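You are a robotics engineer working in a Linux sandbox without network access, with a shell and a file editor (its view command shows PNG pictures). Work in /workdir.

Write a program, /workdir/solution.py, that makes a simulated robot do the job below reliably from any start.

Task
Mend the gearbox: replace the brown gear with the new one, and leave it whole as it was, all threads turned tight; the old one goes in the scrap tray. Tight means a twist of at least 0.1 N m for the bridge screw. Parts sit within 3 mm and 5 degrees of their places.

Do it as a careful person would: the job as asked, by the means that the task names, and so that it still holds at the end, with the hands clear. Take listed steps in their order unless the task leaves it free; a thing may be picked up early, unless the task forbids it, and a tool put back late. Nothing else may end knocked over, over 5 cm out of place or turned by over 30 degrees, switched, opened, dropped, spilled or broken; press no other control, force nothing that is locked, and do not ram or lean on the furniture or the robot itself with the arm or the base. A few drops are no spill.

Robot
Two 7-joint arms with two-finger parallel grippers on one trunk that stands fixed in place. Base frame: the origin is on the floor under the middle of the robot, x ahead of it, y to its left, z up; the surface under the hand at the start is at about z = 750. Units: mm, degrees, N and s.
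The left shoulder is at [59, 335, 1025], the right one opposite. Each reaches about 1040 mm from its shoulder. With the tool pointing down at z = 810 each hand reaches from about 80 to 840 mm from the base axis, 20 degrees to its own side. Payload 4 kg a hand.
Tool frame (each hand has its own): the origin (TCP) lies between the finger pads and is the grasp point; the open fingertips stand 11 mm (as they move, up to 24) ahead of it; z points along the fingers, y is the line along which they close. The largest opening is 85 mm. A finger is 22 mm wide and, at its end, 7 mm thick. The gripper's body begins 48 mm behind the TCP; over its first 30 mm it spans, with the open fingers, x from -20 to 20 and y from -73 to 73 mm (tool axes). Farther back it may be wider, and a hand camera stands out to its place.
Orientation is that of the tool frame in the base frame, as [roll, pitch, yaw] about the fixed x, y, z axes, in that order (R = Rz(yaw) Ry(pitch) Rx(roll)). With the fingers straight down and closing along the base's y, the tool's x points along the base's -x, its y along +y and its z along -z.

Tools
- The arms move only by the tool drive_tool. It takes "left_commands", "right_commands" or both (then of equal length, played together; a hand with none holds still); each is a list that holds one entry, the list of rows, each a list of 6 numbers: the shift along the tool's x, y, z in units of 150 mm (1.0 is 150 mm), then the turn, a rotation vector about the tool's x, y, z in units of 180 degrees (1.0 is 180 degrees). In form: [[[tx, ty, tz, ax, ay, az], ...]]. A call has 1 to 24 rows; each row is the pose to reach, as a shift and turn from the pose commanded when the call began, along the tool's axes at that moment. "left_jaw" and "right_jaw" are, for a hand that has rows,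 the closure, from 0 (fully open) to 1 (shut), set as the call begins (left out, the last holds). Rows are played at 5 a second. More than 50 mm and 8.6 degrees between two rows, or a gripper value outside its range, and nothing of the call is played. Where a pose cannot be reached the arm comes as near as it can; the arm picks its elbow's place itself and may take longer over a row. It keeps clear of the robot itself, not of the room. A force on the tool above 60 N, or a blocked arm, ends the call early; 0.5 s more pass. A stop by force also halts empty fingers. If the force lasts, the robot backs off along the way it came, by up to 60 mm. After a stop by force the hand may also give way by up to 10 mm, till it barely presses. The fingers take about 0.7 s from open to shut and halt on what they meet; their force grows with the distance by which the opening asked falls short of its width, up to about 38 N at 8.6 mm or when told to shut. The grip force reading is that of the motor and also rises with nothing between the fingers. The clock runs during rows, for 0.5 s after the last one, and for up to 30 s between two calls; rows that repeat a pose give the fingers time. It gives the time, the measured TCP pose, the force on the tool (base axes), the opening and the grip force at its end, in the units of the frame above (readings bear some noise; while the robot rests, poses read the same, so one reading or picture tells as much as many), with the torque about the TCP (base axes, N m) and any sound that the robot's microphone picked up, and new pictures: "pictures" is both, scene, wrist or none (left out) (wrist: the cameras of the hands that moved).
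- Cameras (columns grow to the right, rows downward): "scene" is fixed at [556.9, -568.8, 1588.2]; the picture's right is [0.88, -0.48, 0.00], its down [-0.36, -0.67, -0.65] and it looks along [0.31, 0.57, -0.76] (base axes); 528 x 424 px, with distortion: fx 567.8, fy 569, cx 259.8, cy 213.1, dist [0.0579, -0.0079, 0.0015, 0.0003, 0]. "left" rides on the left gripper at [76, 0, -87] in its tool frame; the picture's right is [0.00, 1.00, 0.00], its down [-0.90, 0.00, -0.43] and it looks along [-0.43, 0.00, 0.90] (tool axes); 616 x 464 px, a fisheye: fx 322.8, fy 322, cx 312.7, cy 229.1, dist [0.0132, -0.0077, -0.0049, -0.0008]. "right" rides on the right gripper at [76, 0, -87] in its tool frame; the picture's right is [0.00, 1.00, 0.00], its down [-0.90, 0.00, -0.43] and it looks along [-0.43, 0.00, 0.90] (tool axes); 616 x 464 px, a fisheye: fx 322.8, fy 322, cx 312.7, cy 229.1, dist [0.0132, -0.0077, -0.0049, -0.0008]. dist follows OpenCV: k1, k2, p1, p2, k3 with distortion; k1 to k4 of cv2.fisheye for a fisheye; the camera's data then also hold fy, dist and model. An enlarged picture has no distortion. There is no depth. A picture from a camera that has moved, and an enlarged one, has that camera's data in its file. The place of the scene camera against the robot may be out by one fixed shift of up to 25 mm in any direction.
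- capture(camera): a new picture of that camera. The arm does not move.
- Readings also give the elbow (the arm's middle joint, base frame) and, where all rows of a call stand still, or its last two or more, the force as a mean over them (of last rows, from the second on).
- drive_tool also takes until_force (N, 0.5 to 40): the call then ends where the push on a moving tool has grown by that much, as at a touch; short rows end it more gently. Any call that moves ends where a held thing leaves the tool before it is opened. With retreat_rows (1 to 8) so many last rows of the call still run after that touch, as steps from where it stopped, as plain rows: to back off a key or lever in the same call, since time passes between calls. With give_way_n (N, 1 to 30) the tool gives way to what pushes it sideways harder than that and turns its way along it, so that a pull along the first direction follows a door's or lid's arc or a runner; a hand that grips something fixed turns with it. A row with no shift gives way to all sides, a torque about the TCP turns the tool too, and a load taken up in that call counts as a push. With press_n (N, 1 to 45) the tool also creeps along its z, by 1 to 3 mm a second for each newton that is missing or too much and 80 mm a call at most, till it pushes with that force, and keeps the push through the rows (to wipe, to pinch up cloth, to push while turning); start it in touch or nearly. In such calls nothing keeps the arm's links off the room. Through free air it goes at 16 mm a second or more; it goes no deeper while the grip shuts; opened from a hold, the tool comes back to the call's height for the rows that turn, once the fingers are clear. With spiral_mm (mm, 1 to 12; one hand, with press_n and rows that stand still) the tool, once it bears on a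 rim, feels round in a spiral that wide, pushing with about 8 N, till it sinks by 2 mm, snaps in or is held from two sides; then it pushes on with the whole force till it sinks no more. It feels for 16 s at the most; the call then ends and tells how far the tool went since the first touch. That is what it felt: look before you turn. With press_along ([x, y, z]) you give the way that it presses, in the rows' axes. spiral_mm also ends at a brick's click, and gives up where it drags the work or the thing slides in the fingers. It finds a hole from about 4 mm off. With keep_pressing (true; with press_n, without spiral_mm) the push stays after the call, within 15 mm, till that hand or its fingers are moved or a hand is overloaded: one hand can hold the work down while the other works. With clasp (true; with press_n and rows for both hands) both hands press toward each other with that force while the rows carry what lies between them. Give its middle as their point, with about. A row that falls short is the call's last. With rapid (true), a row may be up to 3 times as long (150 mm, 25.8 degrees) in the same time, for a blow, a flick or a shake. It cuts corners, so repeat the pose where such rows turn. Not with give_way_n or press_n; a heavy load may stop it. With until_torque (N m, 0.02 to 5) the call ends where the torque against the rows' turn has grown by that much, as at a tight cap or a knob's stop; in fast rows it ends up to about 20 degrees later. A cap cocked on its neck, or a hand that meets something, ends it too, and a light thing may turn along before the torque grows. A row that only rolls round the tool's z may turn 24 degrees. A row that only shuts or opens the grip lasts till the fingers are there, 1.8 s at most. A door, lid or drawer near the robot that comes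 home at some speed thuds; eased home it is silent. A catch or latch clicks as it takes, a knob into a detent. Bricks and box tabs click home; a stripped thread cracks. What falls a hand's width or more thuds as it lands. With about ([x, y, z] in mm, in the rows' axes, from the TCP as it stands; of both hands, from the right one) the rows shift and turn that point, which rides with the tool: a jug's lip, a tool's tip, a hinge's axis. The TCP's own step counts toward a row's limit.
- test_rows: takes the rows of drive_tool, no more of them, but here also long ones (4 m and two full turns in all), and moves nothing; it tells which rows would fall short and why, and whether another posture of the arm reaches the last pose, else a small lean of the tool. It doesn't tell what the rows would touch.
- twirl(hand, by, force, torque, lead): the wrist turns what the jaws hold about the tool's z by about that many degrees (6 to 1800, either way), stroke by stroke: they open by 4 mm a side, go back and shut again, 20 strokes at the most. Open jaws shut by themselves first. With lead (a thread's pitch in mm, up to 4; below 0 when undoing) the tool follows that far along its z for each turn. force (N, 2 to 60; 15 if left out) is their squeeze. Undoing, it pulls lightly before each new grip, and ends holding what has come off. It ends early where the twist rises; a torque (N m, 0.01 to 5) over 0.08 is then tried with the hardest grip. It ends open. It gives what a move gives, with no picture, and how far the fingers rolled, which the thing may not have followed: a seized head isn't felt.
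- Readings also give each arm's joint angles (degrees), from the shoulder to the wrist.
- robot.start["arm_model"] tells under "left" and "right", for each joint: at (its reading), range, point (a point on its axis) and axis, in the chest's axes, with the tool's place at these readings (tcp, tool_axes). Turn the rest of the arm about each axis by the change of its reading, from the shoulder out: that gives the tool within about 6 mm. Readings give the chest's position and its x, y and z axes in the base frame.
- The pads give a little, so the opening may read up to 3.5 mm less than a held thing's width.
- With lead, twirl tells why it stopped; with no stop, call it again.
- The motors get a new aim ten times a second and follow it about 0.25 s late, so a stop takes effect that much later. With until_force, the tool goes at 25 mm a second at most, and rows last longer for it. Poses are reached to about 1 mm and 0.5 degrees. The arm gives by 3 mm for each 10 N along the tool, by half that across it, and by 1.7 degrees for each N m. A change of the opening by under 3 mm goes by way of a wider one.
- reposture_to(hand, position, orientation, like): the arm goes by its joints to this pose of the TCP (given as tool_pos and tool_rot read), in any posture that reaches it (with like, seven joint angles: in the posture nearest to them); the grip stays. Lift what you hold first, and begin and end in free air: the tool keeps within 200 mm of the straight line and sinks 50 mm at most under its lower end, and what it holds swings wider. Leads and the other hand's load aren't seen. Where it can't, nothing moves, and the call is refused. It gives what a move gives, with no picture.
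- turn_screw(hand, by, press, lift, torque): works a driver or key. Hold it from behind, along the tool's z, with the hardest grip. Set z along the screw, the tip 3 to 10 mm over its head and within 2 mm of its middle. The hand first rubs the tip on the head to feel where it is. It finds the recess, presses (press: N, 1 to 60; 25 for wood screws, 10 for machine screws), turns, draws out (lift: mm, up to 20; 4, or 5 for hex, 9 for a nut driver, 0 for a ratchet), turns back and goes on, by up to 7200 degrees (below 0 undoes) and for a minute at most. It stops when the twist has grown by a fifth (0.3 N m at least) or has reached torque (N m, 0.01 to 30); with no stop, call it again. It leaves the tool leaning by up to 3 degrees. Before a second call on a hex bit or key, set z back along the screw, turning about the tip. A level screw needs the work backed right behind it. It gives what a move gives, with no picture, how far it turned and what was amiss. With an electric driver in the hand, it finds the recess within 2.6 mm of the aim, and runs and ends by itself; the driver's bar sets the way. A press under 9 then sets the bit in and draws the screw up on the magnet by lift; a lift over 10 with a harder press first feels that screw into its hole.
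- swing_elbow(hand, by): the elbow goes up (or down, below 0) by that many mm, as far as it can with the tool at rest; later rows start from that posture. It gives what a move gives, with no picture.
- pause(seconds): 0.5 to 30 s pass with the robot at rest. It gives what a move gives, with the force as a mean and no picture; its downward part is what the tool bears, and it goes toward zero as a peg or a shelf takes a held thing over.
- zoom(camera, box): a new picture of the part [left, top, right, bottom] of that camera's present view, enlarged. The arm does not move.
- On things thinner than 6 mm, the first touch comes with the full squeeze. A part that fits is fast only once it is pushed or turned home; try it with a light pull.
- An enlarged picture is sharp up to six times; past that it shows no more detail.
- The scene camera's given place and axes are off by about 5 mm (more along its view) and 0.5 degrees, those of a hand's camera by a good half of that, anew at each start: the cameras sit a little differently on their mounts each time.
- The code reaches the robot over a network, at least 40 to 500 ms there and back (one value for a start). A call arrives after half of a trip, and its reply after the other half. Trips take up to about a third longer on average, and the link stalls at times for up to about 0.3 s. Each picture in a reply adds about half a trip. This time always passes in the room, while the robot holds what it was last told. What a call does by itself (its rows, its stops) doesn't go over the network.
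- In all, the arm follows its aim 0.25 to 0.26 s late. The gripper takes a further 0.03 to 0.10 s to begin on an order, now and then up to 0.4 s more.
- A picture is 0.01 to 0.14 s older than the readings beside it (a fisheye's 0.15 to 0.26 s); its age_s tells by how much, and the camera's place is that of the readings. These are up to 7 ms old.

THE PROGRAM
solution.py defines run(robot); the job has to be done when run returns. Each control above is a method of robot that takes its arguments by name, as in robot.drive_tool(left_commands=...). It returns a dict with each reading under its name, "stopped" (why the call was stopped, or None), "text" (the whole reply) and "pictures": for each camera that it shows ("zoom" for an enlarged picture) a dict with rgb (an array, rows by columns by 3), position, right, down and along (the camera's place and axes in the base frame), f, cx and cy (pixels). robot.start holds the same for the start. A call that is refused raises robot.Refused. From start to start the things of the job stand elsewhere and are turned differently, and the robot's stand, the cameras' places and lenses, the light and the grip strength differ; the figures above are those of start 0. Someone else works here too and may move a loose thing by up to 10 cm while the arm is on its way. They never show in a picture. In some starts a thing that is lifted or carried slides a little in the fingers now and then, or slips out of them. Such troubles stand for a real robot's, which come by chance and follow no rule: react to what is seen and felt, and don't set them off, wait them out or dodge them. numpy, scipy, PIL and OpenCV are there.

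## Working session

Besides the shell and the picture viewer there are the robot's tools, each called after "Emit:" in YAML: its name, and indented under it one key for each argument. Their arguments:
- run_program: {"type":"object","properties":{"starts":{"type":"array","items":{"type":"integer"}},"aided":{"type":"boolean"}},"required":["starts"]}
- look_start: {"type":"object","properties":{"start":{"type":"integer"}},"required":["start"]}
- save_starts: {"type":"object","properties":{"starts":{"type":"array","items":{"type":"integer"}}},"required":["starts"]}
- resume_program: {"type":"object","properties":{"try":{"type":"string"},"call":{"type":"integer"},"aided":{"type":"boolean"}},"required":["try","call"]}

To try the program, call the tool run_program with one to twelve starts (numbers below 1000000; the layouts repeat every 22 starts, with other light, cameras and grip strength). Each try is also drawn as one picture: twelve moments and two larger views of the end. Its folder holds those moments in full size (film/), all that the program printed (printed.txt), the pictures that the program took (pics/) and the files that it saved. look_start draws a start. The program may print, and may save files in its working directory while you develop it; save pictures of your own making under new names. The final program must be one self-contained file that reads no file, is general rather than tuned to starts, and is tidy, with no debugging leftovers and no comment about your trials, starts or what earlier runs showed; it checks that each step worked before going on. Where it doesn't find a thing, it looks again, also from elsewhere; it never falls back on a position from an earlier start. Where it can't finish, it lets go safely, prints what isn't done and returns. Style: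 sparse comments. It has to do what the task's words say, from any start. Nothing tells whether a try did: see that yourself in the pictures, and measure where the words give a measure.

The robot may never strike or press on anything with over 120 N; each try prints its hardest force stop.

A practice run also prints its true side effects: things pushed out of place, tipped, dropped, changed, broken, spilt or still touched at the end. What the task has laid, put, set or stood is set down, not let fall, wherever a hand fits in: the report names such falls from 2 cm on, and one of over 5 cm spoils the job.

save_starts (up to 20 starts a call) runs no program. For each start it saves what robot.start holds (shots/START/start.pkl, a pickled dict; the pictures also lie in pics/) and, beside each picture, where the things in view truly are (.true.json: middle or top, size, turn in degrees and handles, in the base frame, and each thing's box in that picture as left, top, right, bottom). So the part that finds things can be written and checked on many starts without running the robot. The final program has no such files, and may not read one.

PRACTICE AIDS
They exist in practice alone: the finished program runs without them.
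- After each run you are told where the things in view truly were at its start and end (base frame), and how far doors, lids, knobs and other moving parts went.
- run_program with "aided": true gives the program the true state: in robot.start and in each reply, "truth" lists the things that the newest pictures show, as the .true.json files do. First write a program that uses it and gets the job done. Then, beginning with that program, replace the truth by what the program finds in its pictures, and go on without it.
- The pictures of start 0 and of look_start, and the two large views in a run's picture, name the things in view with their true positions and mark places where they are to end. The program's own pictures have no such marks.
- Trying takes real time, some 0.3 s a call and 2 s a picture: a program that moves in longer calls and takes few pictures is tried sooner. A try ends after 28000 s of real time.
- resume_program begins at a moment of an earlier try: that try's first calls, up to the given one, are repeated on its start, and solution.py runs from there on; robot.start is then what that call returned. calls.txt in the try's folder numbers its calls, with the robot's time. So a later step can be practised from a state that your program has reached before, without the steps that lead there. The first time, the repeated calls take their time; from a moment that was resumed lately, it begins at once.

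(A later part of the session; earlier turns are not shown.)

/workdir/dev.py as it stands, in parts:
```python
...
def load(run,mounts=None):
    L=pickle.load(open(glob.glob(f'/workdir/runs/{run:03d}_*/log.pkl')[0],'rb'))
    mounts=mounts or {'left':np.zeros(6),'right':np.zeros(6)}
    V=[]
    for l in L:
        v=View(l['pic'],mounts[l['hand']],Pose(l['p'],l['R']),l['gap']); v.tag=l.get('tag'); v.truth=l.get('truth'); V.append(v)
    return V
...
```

```bash
cd /workdir && cat src/c_vision.py src/d_parts.py
```

```text
class View:
    """A picture with its camera; mount is the camera's error (shift, turn) in its own axes."""

    def __init__(self, picture, told, mount, tool=None, gap=85.0):
        self.data, self.told, self.mount, self.tool, self.gap = picture, told, mount, tool, gap
        self.rgb = cv2.GaussianBlur(np.asarray(picture["rgb"], np.float32), (0, 0), 0.8)

    @staticmethod
    def pose_of(picture):
        return Pose(picture["position"], np.array([picture["right"], picture["down"], picture["along"]]).T)

    def camera(self, mount=None):
        mount = self.mount if mount is None else mount
        return self.told @ Pose(mount[:3], turn(mount[3:]))

    def project(self, points, mount=None):
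        d = self.data
        c = self.camera(mount).inv().at(points)
        if d.get("model") == "fisheye":
            r = np.hypot(c[..., 0], c[..., 1]) + 1e-9
            t = np.minimum(np.arctan2(r, c[..., 2]), 1.5)
            scale = t * np.polyval(np.r_[np.array(d["dist"])[::-1], 1], t * t) / r
        else:
            scale = 1 / np.maximum(c[..., 2], 1e-3)
            if d.get("model") == "radial":
                r2 = np.minimum((c[..., 0] ** 2 + c[..., 1] ** 2) * scale ** 2, 1.5)
                scale = scale * (1 + d["dist"][0] * r2 + d["dist"][1] * r2 ** 2)
        return c[..., :2] * scale[..., None] * [d["f"], d.get("fy", d["f"])] + [d["cx"], d["cy"]]

    def sample(self, pixels):
        u = pixels.astype(np.float32)
        return cv2.remap(self.rgb, u[..., 0], u[..., 1], cv2.INTER_LINEAR, borderMode=cv2.BORDER_REPLICATE)

    def shows(self, points):
        """Which points lie within the picture and clear of the hand's own fingers."""
        u = self.project(points)
        h, w = self.rgb.shape[:2]
        ok = (u[..., 0] > 4) & (u[..., 0] < w - 5) & (u[..., 1] > 4) & (u[..., 1] < h - 5)
        if self.tool is not None:
            back = self.tool.inv()
            eye, p = back.at(self.camera().p), back.at(points)
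            for low, high in hand_boxes(self.gap):
                a, b = (low - eye) / (p - eye + 1e-9), (high - eye) / (p - eye + 1e-9)
                enter, leave = np.minimum(a, b).max(-1), np.maximum(a, b).min(-1)
                ok &= ~((enter < leave) & (enter < 1) & (leave > 0))
        return ok

    def plan(self, plane, half, step):
        """The picture laid on a plane's x-y square: points, colours and what is really seen."""
        axis = np.arange(-half, half + step / 2, step)
        points = plane.at(np.stack(np.meshgrid(axis, axis, [0.0], indexing="ij"), -1)[:, :, 0])
        return points, self.sample(self.project(points)), self.shows(points)


def tip_reach(gap):
    """How far the fingertips stand ahead of the TCP."""
    return float(np.sqrt(57.15 ** 2 - (gap / 2 - 4.9) ** 2) - 33.0)


def hand_boxes(gap):
    g, end = gap / 2, tip_reach(gap)
    boxes = [((-40, -75, -140), (22, 75, -55))]
    for s in (1, -1):
        for x, y0, y1, z0, z1 in ((12, -0.7, 8.5, -39, 0.7), (9, 5, 15, -39, -3), (15, 1, 27, -70, -30)):
            ys = sorted((s * (g + y0), s * (g + y1)))
            boxes.append(((-x, ys[0], end + z0), (x, ys[1], end + z1)))
    return [(np.array(a, float), np.array(b, float)) for a, b in boxes]


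def hand_points(gap):
    grids = [np.meshgrid(*(np.linspace(a, b, 6) for a, b in zip(low, high))) for low, high in hand_boxes(gap)]
    return np.concatenate([np.stack(g, -1).reshape(-1, 3) for g in grids])


def stations_along(corners, step=None, count=None):
    """Evenly spaced places on a closed polygon, as the index of a side and the share of the way along it."""
    length = np.linalg.norm(np.roll(corners, -1, 0) - corners, axis=1)
    ends = np.cumsum(length)
    count = count or int(round(ends[-1] / step))
    s = (np.arange(count) + 0.5) * ends[-1] / count
    i = np.searchsorted(ends, s)
    return i, (1 - (ends[i] - s) / length[i])[:, None]


class Rim:
    """Points on a closed level edge of a part, with their outward normals.

    tint weighs the colours so that the inside is the brighter side; without it any step in colour counts.
    Where the wall under the edge faces the camera, the edge is taken depth lower, or left out if depth is None.
    """

    def __init__(self, corners, z, step, tint=None, depth=0.0, hole=False):
        corners = np.c_[corners, np.full(len(corners), float(z))]
        i, share = stations_along(corners, step)
        side = (np.roll(corners, -1, 0) - corners)[i]
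        self.points, self.tangents = corners[i] + share * side, unit(side)
        self.normals = np.cross(self.tangents, UP) * (-1 if hole else 1)
        self.tint, self.depth = tint, depth

    def seen_from(self, eye):
        facing = ((eye - self.points) * self.normals).sum(1) > 0
        if self.depth is None:
            return self.points[~facing], self.normals[~facing], self.tangents[~facing]
        return self.points - np.outer(facing * self.depth, UP), self.normals, self.tangents


def circle(radius, x=0.0, y=0.0):
    t = np.linspace(0, 2 * np.pi, 72, endpoint=False)
    return np.c_[x + radius * np.cos(t), y + radius * np.sin(t)]


def rounded(wide, long, radius):
    t = np.radians(np.linspace(0, 90, 9))
    return np.vstack([np.c_[sx * (wide / 2 - radius) + radius * np.cos(t + k * np.pi / 2),
                            sy * (long / 2 - radius) + radius * np.sin(t + k * np.pi / 2)]
                      for k, (sx, sy) in enumerate(((1, 1), (-1, 1), (-1, -1), (1, -1)))])


def cog(teeth, flank, phase=0.0):
    """A gear's outline from (radius, half width) pairs, root to tip."""
    r, w = np.array(flank, float).T
    t = np.arcsin(w / r)
    t = (np.r_[-t, t[::-1]] + np.radians(phase) + 2 * np.pi / teeth * np.arange(teeth)[:, None]).ravel()
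    r = np.tile(np.r_[r, r[::-1]], teeth)
    return np.c_[r * np.cos(t), r * np.sin(t)]


class Shape:
    """Rims, and the upright cylinders (x, y, radius, bottom, top) that may hide them."""

    def __init__(self, rims, cylinders=()):
        self.rims, self.cylinders = list(rims), list(cylinders)

    def hides(self, points, eye):
        out = np.zeros(len(points), bool)
        ray = eye - points
        for x, y, radius, bottom, top in self.cylinders:
            lo, hi = np.sort([np.clip((z - points[:, 2]) / (ray[:, 2] + 1e-9), 0, 1) for z in (bottom, top)], axis=0)
            off = points[:, :2] - [x, y]
            t = np.clip(-(off * ray[:, :2]).sum(1) / ((ray[:, :2] ** 2).sum(1) + 1e-9), lo, hi)
            own = (np.linalg.norm(off, axis=1) < radius) & (points[:, 2] > bottom - 0.1)
            crossed = (np.linalg.norm(off + t[:, None] * ray[:, :2], axis=1) < radius) & (lo < hi)
            out |= crossed & (points[:, 2] < top - 0.5) & ~own
        return out

    def distance(self, points):
        return min(np.maximum(np.hypot(points[:, 0] - x, points[:, 1] - y) - radius, points[:, 2] - top).min()
                   for x, y, radius, _, top in self.cylinders)


def find_edges(view, shape, pose, reach, mount=None, others=()):
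    """For each visible rim point: the point, the normal in the picture (mm per pixel), the edge's pixel, a weight."""
    camera = view.camera(mount).p
    eye = pose.inv().at(camera)
    found = [(np.zeros((0, 3)), np.zeros((0, 2)), np.zeros((0, 2)), np.zeros(0))]
    for rim in shape.rims:
        local, normals, tangents = rim.seen_from(eye)
        ok = view.shows(pose.at(local)) & ~shape.hides(local, eye)
        for other, place in others:
            ok &= ~other.hides((place.inv() @ pose).at(local), place.inv().at(camera))
        if not ok.any():
            continue
        local, normals, tangents = local[ok], normals[ok], tangents[ok]
        u = view.project(pose.at(local), mount)
        tangent = view.project(pose.at(local + 0.1 * tangents), mount) - u
        n = unit(np.c_[tangent[:, 1], -tangent[:, 0]])
        n *= np.sign(((view.project(pose.at(local + 0.1 * normals), mount) - u) * n).sum(1))[:, None]
        per_mm = view.data["f"] / np.linalg.norm(local - eye, axis=1).mean()
        span = max(reach * per_mm, 2.0)
        s = np.arange(-np.ceil(span) - 1.5, np.ceil(span) + 2, 0.5)
        profile = view.sample(u[:, None] + s[None, :, None] * n[:, None])
        step, s = profile[:, :-4] - profile[:, 4:], s[2:-2]
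        edge = np.linalg.norm(step, axis=2) / 1.7 if rim.tint is None else np.maximum(step @ rim.tint, 0)
        peak = (edge[:, 1:-1] >= edge[:, :-2]) & (edge[:, 1:-1] > edge[:, 2:])
        merit = peak * np.sqrt(edge[:, 1:-1]) * np.exp(-(s[1:-1] / span) ** 2)
        k, i = merit.argmax(1) + 1, np.arange(len(u))
        a, b, c = edge[i, k - 1], edge[i, k], edge[i, k + 1]
        offset = s[k] + 0.25 * np.clip((a - c) / np.minimum(a - 2 * b + c, -1e-9), -1, 1)
        found.append((local, n / per_mm, u + offset[:, None] * n, (merit.max(1) > 0) * b ** 2 / (b ** 2 + 5.0 ** 2)))
    return tuple(np.concatenate(part) for part in zip(*found))


def fit(views, shape, pose, slack, reaches=(2.5, 1.8, 1.2, 0.8, 0.6, 0.5, 0.4), mount_slack=None, others=()):
    """Draw a part's rims onto the edges in the pictures; gives its pose, the share of rim found, and the mount.

    slack is how far (mm, degrees; base axes) each of the pose's six numbers is likely to be out.
    """
    sigma = np.r_[slack, np.zeros(6) if mount_slack is None else mount_slack].astype(float)
    free = np.flatnonzero(sigma)
    x = np.zeros(12)

    def state(x):
        return pose.moved(x[:3], x[3:6]), x[6:] + views[0].mount if mount_slack is not None else None

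    def misfit(x):
        here, mount = state(x)
        return np.concatenate([((v.project(here.at(e[0]), mount) - e[2]) * e[1]).sum(1) for v, e in zip(views, edges)])

    for reach in reaches:
        edges = [find_edges(v, shape, state(x)[0], reach, state(x)[1], others) for v in views]
        weight = np.concatenate([e[3] for e in edges])
        if len(weight) < 12:
            return pose, 0.0, None
        r = misfit(x)
        J = np.stack([(misfit(x + 0.02 * np.eye(12)[i]) - r) / 0.02 for i in free], 1)
        dx = np.zeros(len(free))
        for _ in range(6):
            w = weight / (1 + ((r + J @ dx) / (0.4 * reach)) ** 2) / max(reach, 0.5) ** 2
            dx = np.linalg.solve(J.T @ (J * w[:, None]) + np.diag(sigma[free] ** -2),
                                 -J.T @ (w * r) - x[free] / sigma[free] ** 2)
        x[free] += dx
    share = float((weight * np.exp(-(misfit(x) / 0.35) ** 2)).mean())
    return state(x)[0], share, state(x)[1]
# The gearbox's own frame: origin in the middle of the bridge's top, y along the bridge towards the motor.
SCREWS = (72.0, -72.0)
MOTOR_SHAFT, MIDDLE_AXLE, OUTPUT_AXLE = 44.0, 4.0, -34.0
PLATE_TOP, AXLE_TOP, BOARD_TOP = -39.0, -1.0, -91.0
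PINION_FLANK = ((9.5, 1.3), (11.3, 1.5), (12.3, 1.2), (13.5, 0.55))
WHEEL_FLANK = np.array(((-2.28, 1.87), (-1.0, 1.71), (0.0, 1.36), (1.66, 0.55)))
RED, BRIGHT = np.array([1.0, -1.0, 0.0]), np.array([0.3, 0.3, 0.4])

BRIDGE = Shape(
    [Rim(rounded(21.9, 162.0, 6.3), -0.1, 2, RED, 5.2)]
    + [Rim(circle(3.2, 0, y), 0, 1, RED, hole=True) for y in (MIDDLE_AXLE, OUTPUT_AXLE)],
    [(0, y, 6.5, 0, 10) for y in SCREWS] + [(0, y, 8.5, 0, 12) for y in (21, 30, 39)]
    + [(0, y, 12.5, -6, 0) for y in range(-70, 71, 5)])
BRIDGE.name, BRIDGE.width = "bridge", 22.0
PLATE = Rim(rounded(71.7, 171.7, 5.0), PLATE_TOP - 0.2, 2, np.array([1.0, 0.0, 0.0]), None)
WHEELS = [(0, MIDDLE_AXLE, 30, -37, -29), (0, OUTPUT_AXLE, 28, -27, -19)]
GEARBOX = Shape(BRIDGE.rims + [PLATE], BRIDGE.cylinders + WHEELS)
FRAME = Shape(
    [PLATE] + [Rim(circle(3.0, 0, y), -6, 1, -RED + BRIGHT, hole=True) for y in SCREWS],
    [(0, y, 6.5, PLATE_TOP, -6) for y in SCREWS] + [(0, MOTOR_SHAFT, 14, PLATE_TOP, -28)]
    + [(0, y, 3.5, PLATE_TOP, AXLE_TOP) for y in (MIDDLE_AXLE, OUTPUT_AXLE)])


def redness(colours):
    return (colours[..., 0] - colours[..., 1]) / (colours[..., 0] + colours[..., 1] + 10)


def blueness(colours):
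    return (colours[..., 2] - colours[..., 0]) / (colours[..., 2] + colours[..., 0] + 10)


def paleness(colours):
    return np.log(np.minimum(colours[..., 0], 1.5 * colours[..., 2]) + 10)


def brownness(colours):
    return -2 * abs(redness(colours) - 0.24) - 0.5 * np.log(colours[..., 0] + 10)


class Gear(Shape):
    """A spur gear of module 2; the origin lies at the foot of its bore, with a tooth on the x axis."""

    def __init__(self, name, teeth, tint, likeness, hub, height, pinion, seat):
        self.name, self.teeth, self.tint, self.height, self.pinion = name, teeth, np.array(tint), height, pinion
        self.radius, self.face, self.likeness = teeth + 1.5, 8.0, likeness
        self.width, self.seat = 26.8 if pinion else 2 * hub, Pose(seat)
        self.wheel = Rim(cog(teeth, WHEEL_FLANK + [teeth, 0]), self.face, 1.2, self.tint, None)
        self.top = [Rim(circle(hub - 0.1), height, 0.6), Rim(circle(3.45), height, 0.5, hole=True)]
        cylinders = [(0, 0, self.radius + 0.5, 0, self.face), (0, 0, hub, self.face, height)]
        if pinion:
            cylinders.append((0, 0, 13.6, self.face, pinion))
        super().__init__([self.wheel] + self.top, cylinders)
        self.plain = Shape(self.rims, cylinders)
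        if pinion:
            self.rims.append(Rim(cog(12, PINION_FLANK), pinion, 0.9, None, None))

    def grip(self, heading, lean):
        """The tool's pose in the gear's frame, with the fingertips' low corner just above the wheel."""
        R, back = attitude(heading, lean), lean / 8
        height = self.face + 1.5 + (11 - back) * np.sin(np.radians(lean))
        return Pose(UP * height - R @ [-back, 0, tip_reach(self.width)], R)


NEW = Gear("new gear", 28, BRIGHT, paleness, 7.0, 30.0, 20.0, (0, MIDDLE_AXLE, -37))
OLD = Gear("brown gear", 28, RED, brownness, 7.0, 30.0, 20.0, (0, MIDDLE_AXLE, -37))
BLUE = Gear("blue gear", 26, (-1.0, 0.0, 1.0), blueness, 10.0, 20.0, None, (0, OUTPUT_AXLE, -27))


def tooth_rings(view, plane, half, teeth, tint):
    """How much each point of a plane looks like the middle of a ring of teeth; the angle is teeth times their phase."""
    points, colours, seen = view.plan(plane, half + teeth + 2, 1.0)
    image = (colours @ tint).astype(np.float32)
    image = np.clip(image - cv2.GaussianBlur(image, (0, 0), 2.0), -20, 20) * seen
    axis = np.arange(-teeth - 2, teeth + 3)
    z = axis[:, None] + 1j * axis
    ring = np.clip(2 - abs(abs(z) - teeth + 0.4), 0, 1)
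    wave = ring * np.exp(1j * teeth * np.angle(z))

    def over(picture, kernel):
        return cv2.filter2D(picture, -1, kernel.astype(np.float32))[teeth + 2:-teeth - 2, teeth + 2:-teeth - 2]

    answer = over(image, wave.real) + 1j * over(image, wave.imag)
    return points[teeth + 2:-teeth - 2, teeth + 2:-teeth - 2], answer / np.sqrt(over(image ** 2 + 4, ring) * ring.sum())


def best_ring(view, plane, half, teeth, tint):
    points, score = tooth_rings(view, plane, half, teeth, tint)
    i = np.unravel_index(abs(score).argmax(), score.shape)
    return abs(score[i]), Pose(points[i], plane.R @ turn(UP * np.degrees(np.angle(score[i])) / teeth))


def tilts(most, step=7.0):
    """Turns that spread an axis evenly over a cone."""
    return [np.zeros(3)] + [k * step * np.array([np.cos(t), np.sin(t), 0]) for k in range(1, int(most / step) + 1)
                            for t in np.arange(6 * k) * np.pi / (3 * k)]


def locate_gear(views, gear, guess, half=6.0, most=0.0, slack=(3, 3, 3, 4, 4, 4), others=()):
    """A gear's pose and the share of its rims found, from a guess up to half (mm) and most (degrees) off."""
    face = Pose(UP * gear.face)
    starts = [best_ring(views[0], (guess @ face).moved(0, by), half, gear.teeth, gear.tint) for by in tilts(most)]
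    top = max(score for score, _ in starts)
    fits = [fit(views, gear.plain, ring @ face.inv(), slack, (2.0, 1.4, 1.0, 0.6), others=others)[:2]
            for score, ring in starts if score > 0.6 * top]
    pose, share = max(fits, key=lambda f: f[1], default=(guess, 0.0))
    if gear.pinion:
        phase = (pose.inv() @ best_ring(views[0], pose @ Pose(UP * gear.pinion), 0, 12, BRIGHT)[1]).yaw
        pose = pose @ Pose.level((0, 0, 0), min(np.arange(-3, 4) * 360 / 28, key=lambda a: abs(wrap(a - phase, 30))))
    return fit(views, gear, pose, slack, (0.8, 0.6, 0.5, 0.4), others=others)[:2]


def red_oblongs(view, plane, half):
    """Red patches on a plane as (pose with y along the patch, width, length)."""
    points, colours, seen = view.plan(plane, half, 1.0)
    mask = cv2.morphologyEx(((redness(colours) > 0.42) & seen).astype(np.uint8), cv2.MORPH_OPEN, np.ones((3, 3)))
    count, labels = cv2.connectedComponents(mask)
    found = []
    for label in range(1, count):
        middle, size, angle = cv2.minAreaRect(points[labels == label][:, :2].astype(np.float32))
        if max(size) > 60:
            found.append((Pose.level((*middle, plane.p[2]), angle + 90 * (size[0] > size[1])), *sorted(size)))
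    return found


def bare_board(view, plane, half):
    """A plane's points, which of them show the blue-green board, and which are seen at all."""
    points, colours, seen = view.plan(plane, half, 1.0)
    hue = blueness(colours)
    bare = abs(hue - np.percentile(hue[seen], 80)) < 0.11
    return points, cv2.morphologyEx(bare.astype(np.uint8), cv2.MORPH_CLOSE, np.ones((5, 5))) > 0, seen


def find_rests(view, plane, half):
    """The middle between the two bars that the bridge is laid on."""
    points, bare, seen = bare_board(view, plane, half)
    x, y = np.abs(np.mgrid[-23:24, -61:62])
    bars = (x <= 15) & (abs(y - 50) <= 3)
    around = (x <= 23) & (abs(y - 50) <= 11) & ~((x <= 18) & (abs(y - 50) <= 6))
    match = np.minimum(*(cv2.filter2D((where & seen).astype(np.float32), -1, (kernel / kernel.sum()).astype(np.float32),
                                      borderType=cv2.BORDER_CONSTANT) for where, kernel in ((~bare, bars), (bare, around))))
    return points[match > match.max() - 0.03].mean(0) if match.max() > 0.65 else None


def gear_candidates(view, plane, half, gear):
    """Where a gear may lie, the likeliest place first."""
    points, rings = tooth_rings(view, plane, half, gear.teeth, gear.tint)
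    _, colours, seen = view.plan(plane, half, 1.0)
    likeness = gear.likeness(colours).astype(np.float32)
    r = np.hypot(*np.mgrid[-40:41, -40:41])
    inner, outer = ((abs(r - at) < 3).astype(np.float32) for at in (gear.teeth - 7, gear.teeth + 7))
    inside, outside = (cv2.filter2D(likeness, -1, k / k.sum()) for k in (inner, outer))
    spread = np.sqrt(np.maximum(cv2.filter2D(likeness ** 2, -1, inner / inner.sum()) - inside ** 2, 0))
    score = (np.clip(inside - outside - spread, -0.3, 0.4) + cv2.dilate(abs(rings), np.ones((3, 3)))) * seen
    places = []
    while len(places) < 3 and score.max() > 0.33:
        places.append(points[np.unravel_index(score.argmax(), score.shape)])
        score[np.linalg.norm(points - places[-1], axis=2) < 30] = 0
    return places
```

```bash
cd /workdir && cat x8.py; cat dev.py; cat tight.py; ls runs | tail -30; ls runs/030* | head -30
```

```text
def _exp(job):
    r = job.left.robot
    note('q0', r.start['left_joint angles'], r.start['right_joint angles'], r.start['right_tool_pos'])
    job.find_gearbox(); job.use(job.left)
Job.steps = lambda job: [('exp', lambda: _exp(job))]
import pickle,glob,os
for f in sorted(glob.glob('/workdir/src/[a-d]*.py')): exec(open(f).read())
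np.set_printoptions(precision=2,suppress=True,linewidth=200)
def load(run,mounts=None):
    L=pickle.load(open(glob.glob(f'/workdir/runs/{run:03d}_*/log.pkl')[0],'rb'))
    mounts=mounts or {'left':np.zeros(6),'right':np.zeros(6)}
    V=[]
    for l in L:
        v=View(l['pic'],mounts[l['hand']],Pose(l['p'],l['R']),l['gap']); v.tag=l.get('tag'); v.truth=l.get('truth'); V.append(v)
    return V
def draw(v,shape,pose,k=2,edges=True):
    im=cv2.resize(v.rgb[:,:,::-1].astype(np.uint8),None,fx=k,fy=k,interpolation=cv2.INTER_CUBIC)
    e=find_edges(v,shape,pose,0.5)
    for u,w in zip(v.project(pose.at(e[0])),e[3]): cv2.circle(im,tuple(np.round(((u+.5)*k-.5)*8).astype(int)),8,(0,255,0) if w>0.3 else (255,0,255),-1,cv2.LINE_AA,3)
    return im
def grid(ims,out,cols=3):
    h=max(i.shape[0] for i in ims); w=max(i.shape[1] for i in ims)
    ims=[np.pad(i,((0,h-i.shape[0]),(0,w-i.shape[1]),(0,0))) for i in ims]
    while len(ims)%cols: ims.append(ims[0]*0)
    cv2.imwrite('/workdir/v/'+out+'.png',np.vstack([np.hstack(ims[i:i+cols]) for i in range(0,len(ims),cols)]))
def show(p): return f"{p.p} yaw {p.yaw:.2f} tilt {p.tilt:.2f} {swing(p.R[:,2])[:2]}"

def pics(name,own=False):
    mounts={'left':np.zeros(6),'right':np.zeros(6)}; V=[]
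    for f in sorted(glob.glob(glob.glob(f'/workdir/runs/{name}')[0]+'/pic[0-9]*.pkl')):
        l=pickle.load(open(f,'rb')); v=View(l['pic'],Pose(*l['told']) if 'told' in l else Pose(Pose(l['p'],l['R']).at(CAMERA),View.pose_of(l['pic']).R),l['mount'] if own else mounts[l['hand']],Pose(*l.get('tool',(l['p'],l['R']))),l['gap']); v.hand=l['hand']
        v.truth={t['name']:t for t in l['truth'] or []}; V.append(v)
    return V
def bgr(v): return v.rgb[:,:,::-1].astype(np.uint8)
import re,sys,glob
for d in sorted(glob.glob(f'runs/{sys.argv[1]}_*')):
    t=open(d+'/log.txt').read(); line=[]
    for st in ('STEP 9','STEP 10'):
        if st+' ' not in t: continue
        part=t.split(st+' ')[1].split('STEP')[0]
        out=[];g=[]
        for l in part.split('\n'):
            m=re.search(r' ([lr]) n(\d+) \[(.*?)\] e .* gap (\S+) (\S+) q \[(.*?)\] (.*)',l)
            if not m: continue
            th=re.search(r"until_torque': ([\d.]+)",l)
            if th:
                k=round(float(th.group(1)),2)
                stop='T' if 'torque grew' in l else 'L' if 'left the tool' in l else 'B' if 'blocked' in l else '?' if 'stopped' in l else '-'
                row=re.search(r'in row (\d+)',l)
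                out.append(('' if k==0.3 else (' W' if 'press_n' in l else ' P')+str(k)[1:])+stop+(row.group(1) if row else '')); h=m.group(1)
                if k==0.3: g.append(float(m.group(5)))
        line.append(f"{h} {sorted(g)[len(g)//2]:.0f}N "+''.join(out))
    print(d[9:],' | '.join(line))
022_start20
023_start20
023_start4
023_start9
024_start13
024_start20
024_start4
024_start9
025_start20
025_start4
025_start9
026_start20
026_start7
026_start8
027_start100
027_start101
027_start102
027_start103
027_start104
027_start105
027_start106
027_start107
027_start108
027_start109
027_start110
027_start20
028_start20
028_start4
029_start101
030_start101
calls.txt
film
film.png
log.txt
pic000.pkl
pic001.pkl
pic002.pkl
pic003.pkl
pic004.pkl
pic005.pkl
pic006.pkl
pics
printed.txt
solution.py
```

View /workdir/start0/pics/000_scene.png

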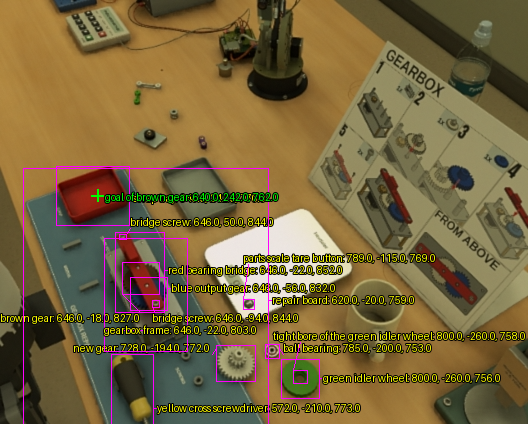

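```bash
cd /workdir && cut -c1-230 runs/030_start101/log.txt | head -40; python - <<'P'
import pickle,glob,numpy as np
for i in range(22):
    s=pickle.load(open(f'shots/{i}/start.pkl','rb'))
    print(i,np.round(s['left_tool_pos']),np.round(s['left_joint angles']),'|',np.round(s['right_tool_pos']),np.round(s['right_joint angles']))
print(s['arm_model']['left']['range'], s['arm_model']['right']['range'])
P
```

```text
q0 [5.5, 18.3, -29.9, 82.0, 9.1, 82.0, 144.5] [121.6, -34.5, 82.0, 89.6, 34.3, 94.7, 141.9] [435.2, -326.0, 1095.2]
 #1 5.4 l n24 [ 337.3  454.9 1005.6] e [-0.89  1.06 -0.04] [-0.1  0.1  0.1] F [-0.6  0.7  0.5] T [0.01 0.01 0.  ] gap 85.4 0.0 q [-24  -4   4 119  -3  56  33]  
 #2 6.4 l n2 [331.1 480.4 998. ] e [ 0.91  0.33 -1.66] [-0.2  0.1  0.1] F [0.1 0.2 0.3] T [ 0.   -0.04  0.02] gap 85.4 0.1 q [-27  -3   6 120  -4  54  25]  
 #3 11.9 r n24 [ 550.5  -50.7 1020.8] e [-1.02  0.58  0.2 ] [-0.  0.  0.] F [ 0.3  0.4 -0.5] T [0.02 0.   0.01] gap 85.2 0.2 q [175 -37 112  89  58  70 -66]  
 #4 12.9 r n2 [ 556.2  -40.  1016.7] e [-0.32 -0.03 -0.62] [ 0.1 -0.  -0.1] F [-0.9  0.5 -0.6] T [-0.02 -0.01  0.04] gap 85.2 0.1 q [175 -42 105  88  66  75 -78]  
 #5 picture 0 right
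 #6 17.3 r n15 [ 645.2 -136.4  947.8] e [-0.36  0.33  0.63] [-0.1 -0.1  0.1] F [0.2 0.3 0.8] T [-0.01  0.    0.  ] gap 85.2 0.1 q [172 -66  96  55  67  99  42]  
 #7 picture 1 right
 #8 20.7 r n13 [ 587.9 -142.6  926.6] e [-0.24  0.49 -0.28] [0.1 0.1 0.1] F [0.8 0.2 1.4] T [-0.01 -0.04 -0.02] gap 85.2 0.1 q [150 -52  98 110  84  56 -65]  
 #9 picture 2 right
 #10 24.1 r n13 [ 636.2 -113.4  946.5] e [-0.62 -1.08 -0.44] [0.1 0.2 0.2] F [0.2 0.3 0.9] T [ 0.01 -0.01  0.01] gap 85.2 0.0 q [175 -62 106  55  58  94 -98]  
 #11 picture 3 right
    fit BRIDGE [ 646.01 -123.64  851.21] yaw -0.18 tilt [0. 0.] moved [ 0.22 -0.77  2.21] 0.28  in tool [12.98  0.44 96.59]
    fit GEARBOX [ 646.18 -122.39  847.84] yaw -0.08 tilt [0. 0.] moved [ 0.16  1.25 -3.37] 0.84 [-1.74 -0.98  4.02 -0.05  0.13  0.  ] in tool [14.23  0.59 99.96]
 #12 27.7 r n11 [ 331.4 -477.9 1001.8] e [1.15 1.72 1.48] [ 0.1 -0.4 -0.1] F [ 0.4  0.6 -0.6] T [-0.08  0.03 -0.01] gap 85.2 0.1 q [ 90 -60  52 121  53  96 -55]  
 #13 32.1 l n18 [636.7 -98.4 943.3] e [-1.34  1.24 -0.48] [ 0.1  0.2 -0. ] F [-0.5  0.1  0. ] T [ 0.02 -0.02 -0.01] gap 85.4 0.0 q [ 30  60 -27  31  24  83  64]  
 #14 picture 4 left
 #15 35.5 l n13 [592.7 -80.1 919.7] e [0.77 0.2  0.59] [ 0.  -0.1  0.1] F [0.1 0.4 0.1] T [0.   0.02 0.05] gap 85.4 0.2 q [ 33  36  -7  93  16  16 -14]  
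 #16 picture 5 left
 #17 38.9 l n13 [ 623.9 -121.9  943.2] e [ 1.23 -1.22 -0.55] [ 0.  -0.2 -0.2] F [-0.2  0.5 -0.3] T [ 0.   -0.01  0.  ] gap 85.4 0.0 q [ 40  58   6  31  -5  82 -69]  
 #18 picture 6 left
    fit BRIDGE [ 645.74 -122.22  850.57] yaw 0.20 tilt [0. 0.] moved [-0.44  0.17  2.73] 0.57  in tool [14.84 -2.06 94.91]
    fit GEARBOX [ 645.95 -122.43  848.46] yaw 0.10 tilt [0. 0.] moved [ 0.21 -0.2  -2.11] 0.86 [ 0.66 -1.46  5.04 -0.18 -0.11  0.  ] in tool [14.85 -2.02 97.04]
 #19 44.3 l n15 [ 332.   479.3 1000.9] e [ 1.64 -0.57  0.74] [-0.1  0.1  0.2] F [-0.9  0.8 -0.3] T [-0.03  0.02 -0.01] gap 85.4 0.0 q [ -5  -4  26 120  -2  54  22]  
0 [ 482.  251. 1071.] [ -6.  18. -24.  82.   7.  82. 163.] | [ 481. -253. 1042.] [-27.  27. -58.  86.  23.  80. 148.]
1 [ 437.  142. 1048.] [  4.  18. -30.  86.   9.  78. 144.] | [ 405. -219. 1092.] [-39.  28. -88.  89.  28.  90. 131.]
2 [ 457.  293. 1019.] [-27.  19. -44.  94.  14.  72. 161.] | [ 524. -144. 1022.] [ -1.  33. -40.  74.  20.  80. 142.]
3 [ 440.  133. 1125.] [  7.  18. -29.  73.   9.  91. 145.] | [ 427. -171. 1113.] [ -4.  15. -36.  80.   9.  88. 148.]
4 [ 449.  101. 1126.] [ 16.  21. -22.  68.   8.  93. 143.] | [ 456. -296. 1043.] [-45.  37. -86.  91.  37.  87. 137.]
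5 [ 428.  168. 1126.] [-12.  18. -51.  77.  14.  91. 143.] | [ 419. -189. 1091.] [-22.  19. -60.  86.  16.  85. 142.]
6 [ 442.  129. 1106.] [ 10.  18. -26.  76.   8.  88. 145.] | [ 414. -201. 1091.] [-31.  22. -72.  87.  20.  86. 138.]
7 [ 442.  125. 1059.] [  4.  21. -35.  82.  12.  80. 141.] | [ 470. -272. 1036.] [-38.  33. -76.  89.  32.  83. 140.]
8 [ 404.  221. 1096.] [ -2.   8. -22.  90.   3.  83. 159.] | [ 503. -205. 1035.] [-17.  31. -55.  80.  25.  82. 142.]
9 [ 511.  363. 1019.] [  29.   26.   52.   87.  -21.   77. -156.] | [ 452.  -84. 1074.] [ 20.  22. -18.  75.   7.  84. 142.]
10 [ 509.  191. 1036.] [-12.  30. -48.  78.  22.  81. 144.] | [ 492. -232. 1065.] [-26.  32. -68.  79.  30.  88. 141.]
11 [ 494.  226. 1066.] [-13.  24. -41.  79.  15.  83. 153.] | [ 443. -123. 1072.] [  6.  20. -32.  80.  11.  83. 142.]
12 [ 488.  238. 1052.] [-15.  23. -40.  83.  15.  80. 154.] | [ 442. -125. 1102.] [  6.  20. -33.  76.  10.  88. 142.]
13 [ 443.  123. 1107.] [  8.  19. -30.  75.   9.  89. 143.] | [ 458. -292. 1050.] [-43.  33. -80.  89.  32.  85. 142.]
14 [ 527.  133. 1023.] [ -0.  34. -42.  72.  22.  82. 140.] | [ 394. -238. 1117.] [-46.  22. -88.  87.  22.  91. 139.]
15 [ 421.  186. 1096.] [ -4.  13. -34.  85.   7.  84. 151.] | [ 472. -269. 1078.] [-37.  35. -82.  82.  35.  92. 138.]
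16 [ 440.  135. 1061.] [ -2.  21. -43.  83.  15.  81. 139.] | [ 410. -208. 1098.] [-33.  21. -73.  87.  20.  87. 140.]
17 [ 452.   81. 1026.] [ 16.  25. -25.  81.  10.  76. 139.] | [ 444. -314. 1102.] [-49.  29. -84.  84.  29.  92. 147.]
18 [ 437.  144. 1124.] [  7.  17. -28.  74.   8.  91. 147.] | [ 496. -223. 1065.] [-23.  31. -64.  78.  28.  87. 142.]
19 [ 487.  241. 1040.] [ -6.  20. -25.  85.   8.  77. 160.] | [ 423. -180. 1069.] [-19.  19. -57.  88.  16.  81. 141.]
20 [ 451.   87. 1047.] [ 16.  23. -23.  79.   9.  79. 140.] | [ 467. -279. 1075.] [-40.  34. -82.  84.  34.  91. 140.]
21 [ 452.  302. 1076.] [-44.  26. -73.  87.  25.  86. 151.] | [ 452.  -86. 1096.] [ 18.  22. -22.  71.   8.  88. 141.]
[[-175.0, 175.0], [-126.0, 126.0], [-175.0, 175.0], [2.0, 145.0], [-175.0, 175.0], [-117.0, 117.0], [-175.0, 175.0]] [[-175.0, 175.0], [-126.0, 126.0], [-175.0, 175.0], [2.0, 145.0], [-175.0, 175.0], [-117.0, 117.0], [-175.0, 175.0]]
```

```bash
cd /workdir && python - <<'P'
import json,glob,numpy as np
seen={}
for i in range(22):
    for f in glob.glob(f'shots/{i}/**/*.true.json',recursive=True):
        d=json.load(open(f))
        for t in (d if isinstance(d,list) else d.get('things',d)):
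            seen.setdefault(t['name'],{})[i]=t
for n,v in seen.items():
    t=next(iter(v.values())); k='middle' if 'middle' in t else 'top'
    P=np.array([x.get(k,x.get('top')) for x in v.values()])
    print(n,len(v),k,P.min(0),P.max(0),t.get('size'))
P
ls shots/0 shots/0/pics; ls runs/027_start100/film
```

```text
shots/0:
pics
start.pkl

shots/0/pics:
000_left.json
000_left.png
000_left.true.json
000_right.json
000_right.png
000_right.true.json
000_scene.json
000_scene.png
000_scene.true.json
00_0s.png
01_40s.png
02_82s.png
03_120s.png
04_172s.png
05_243s.png
06_303s.png
07_420s.png
08_578s.png
09_720s.png
10_850s.png
11_967s.pngTraceback (most recent call last):
  File "<stdin>", line 11, in <module>
    return umr_minimum(a, axis, None, out, keepdims, initial, where)
TypeError: '<=' not supported between instances of 'NoneType' and 'NoneType'
```

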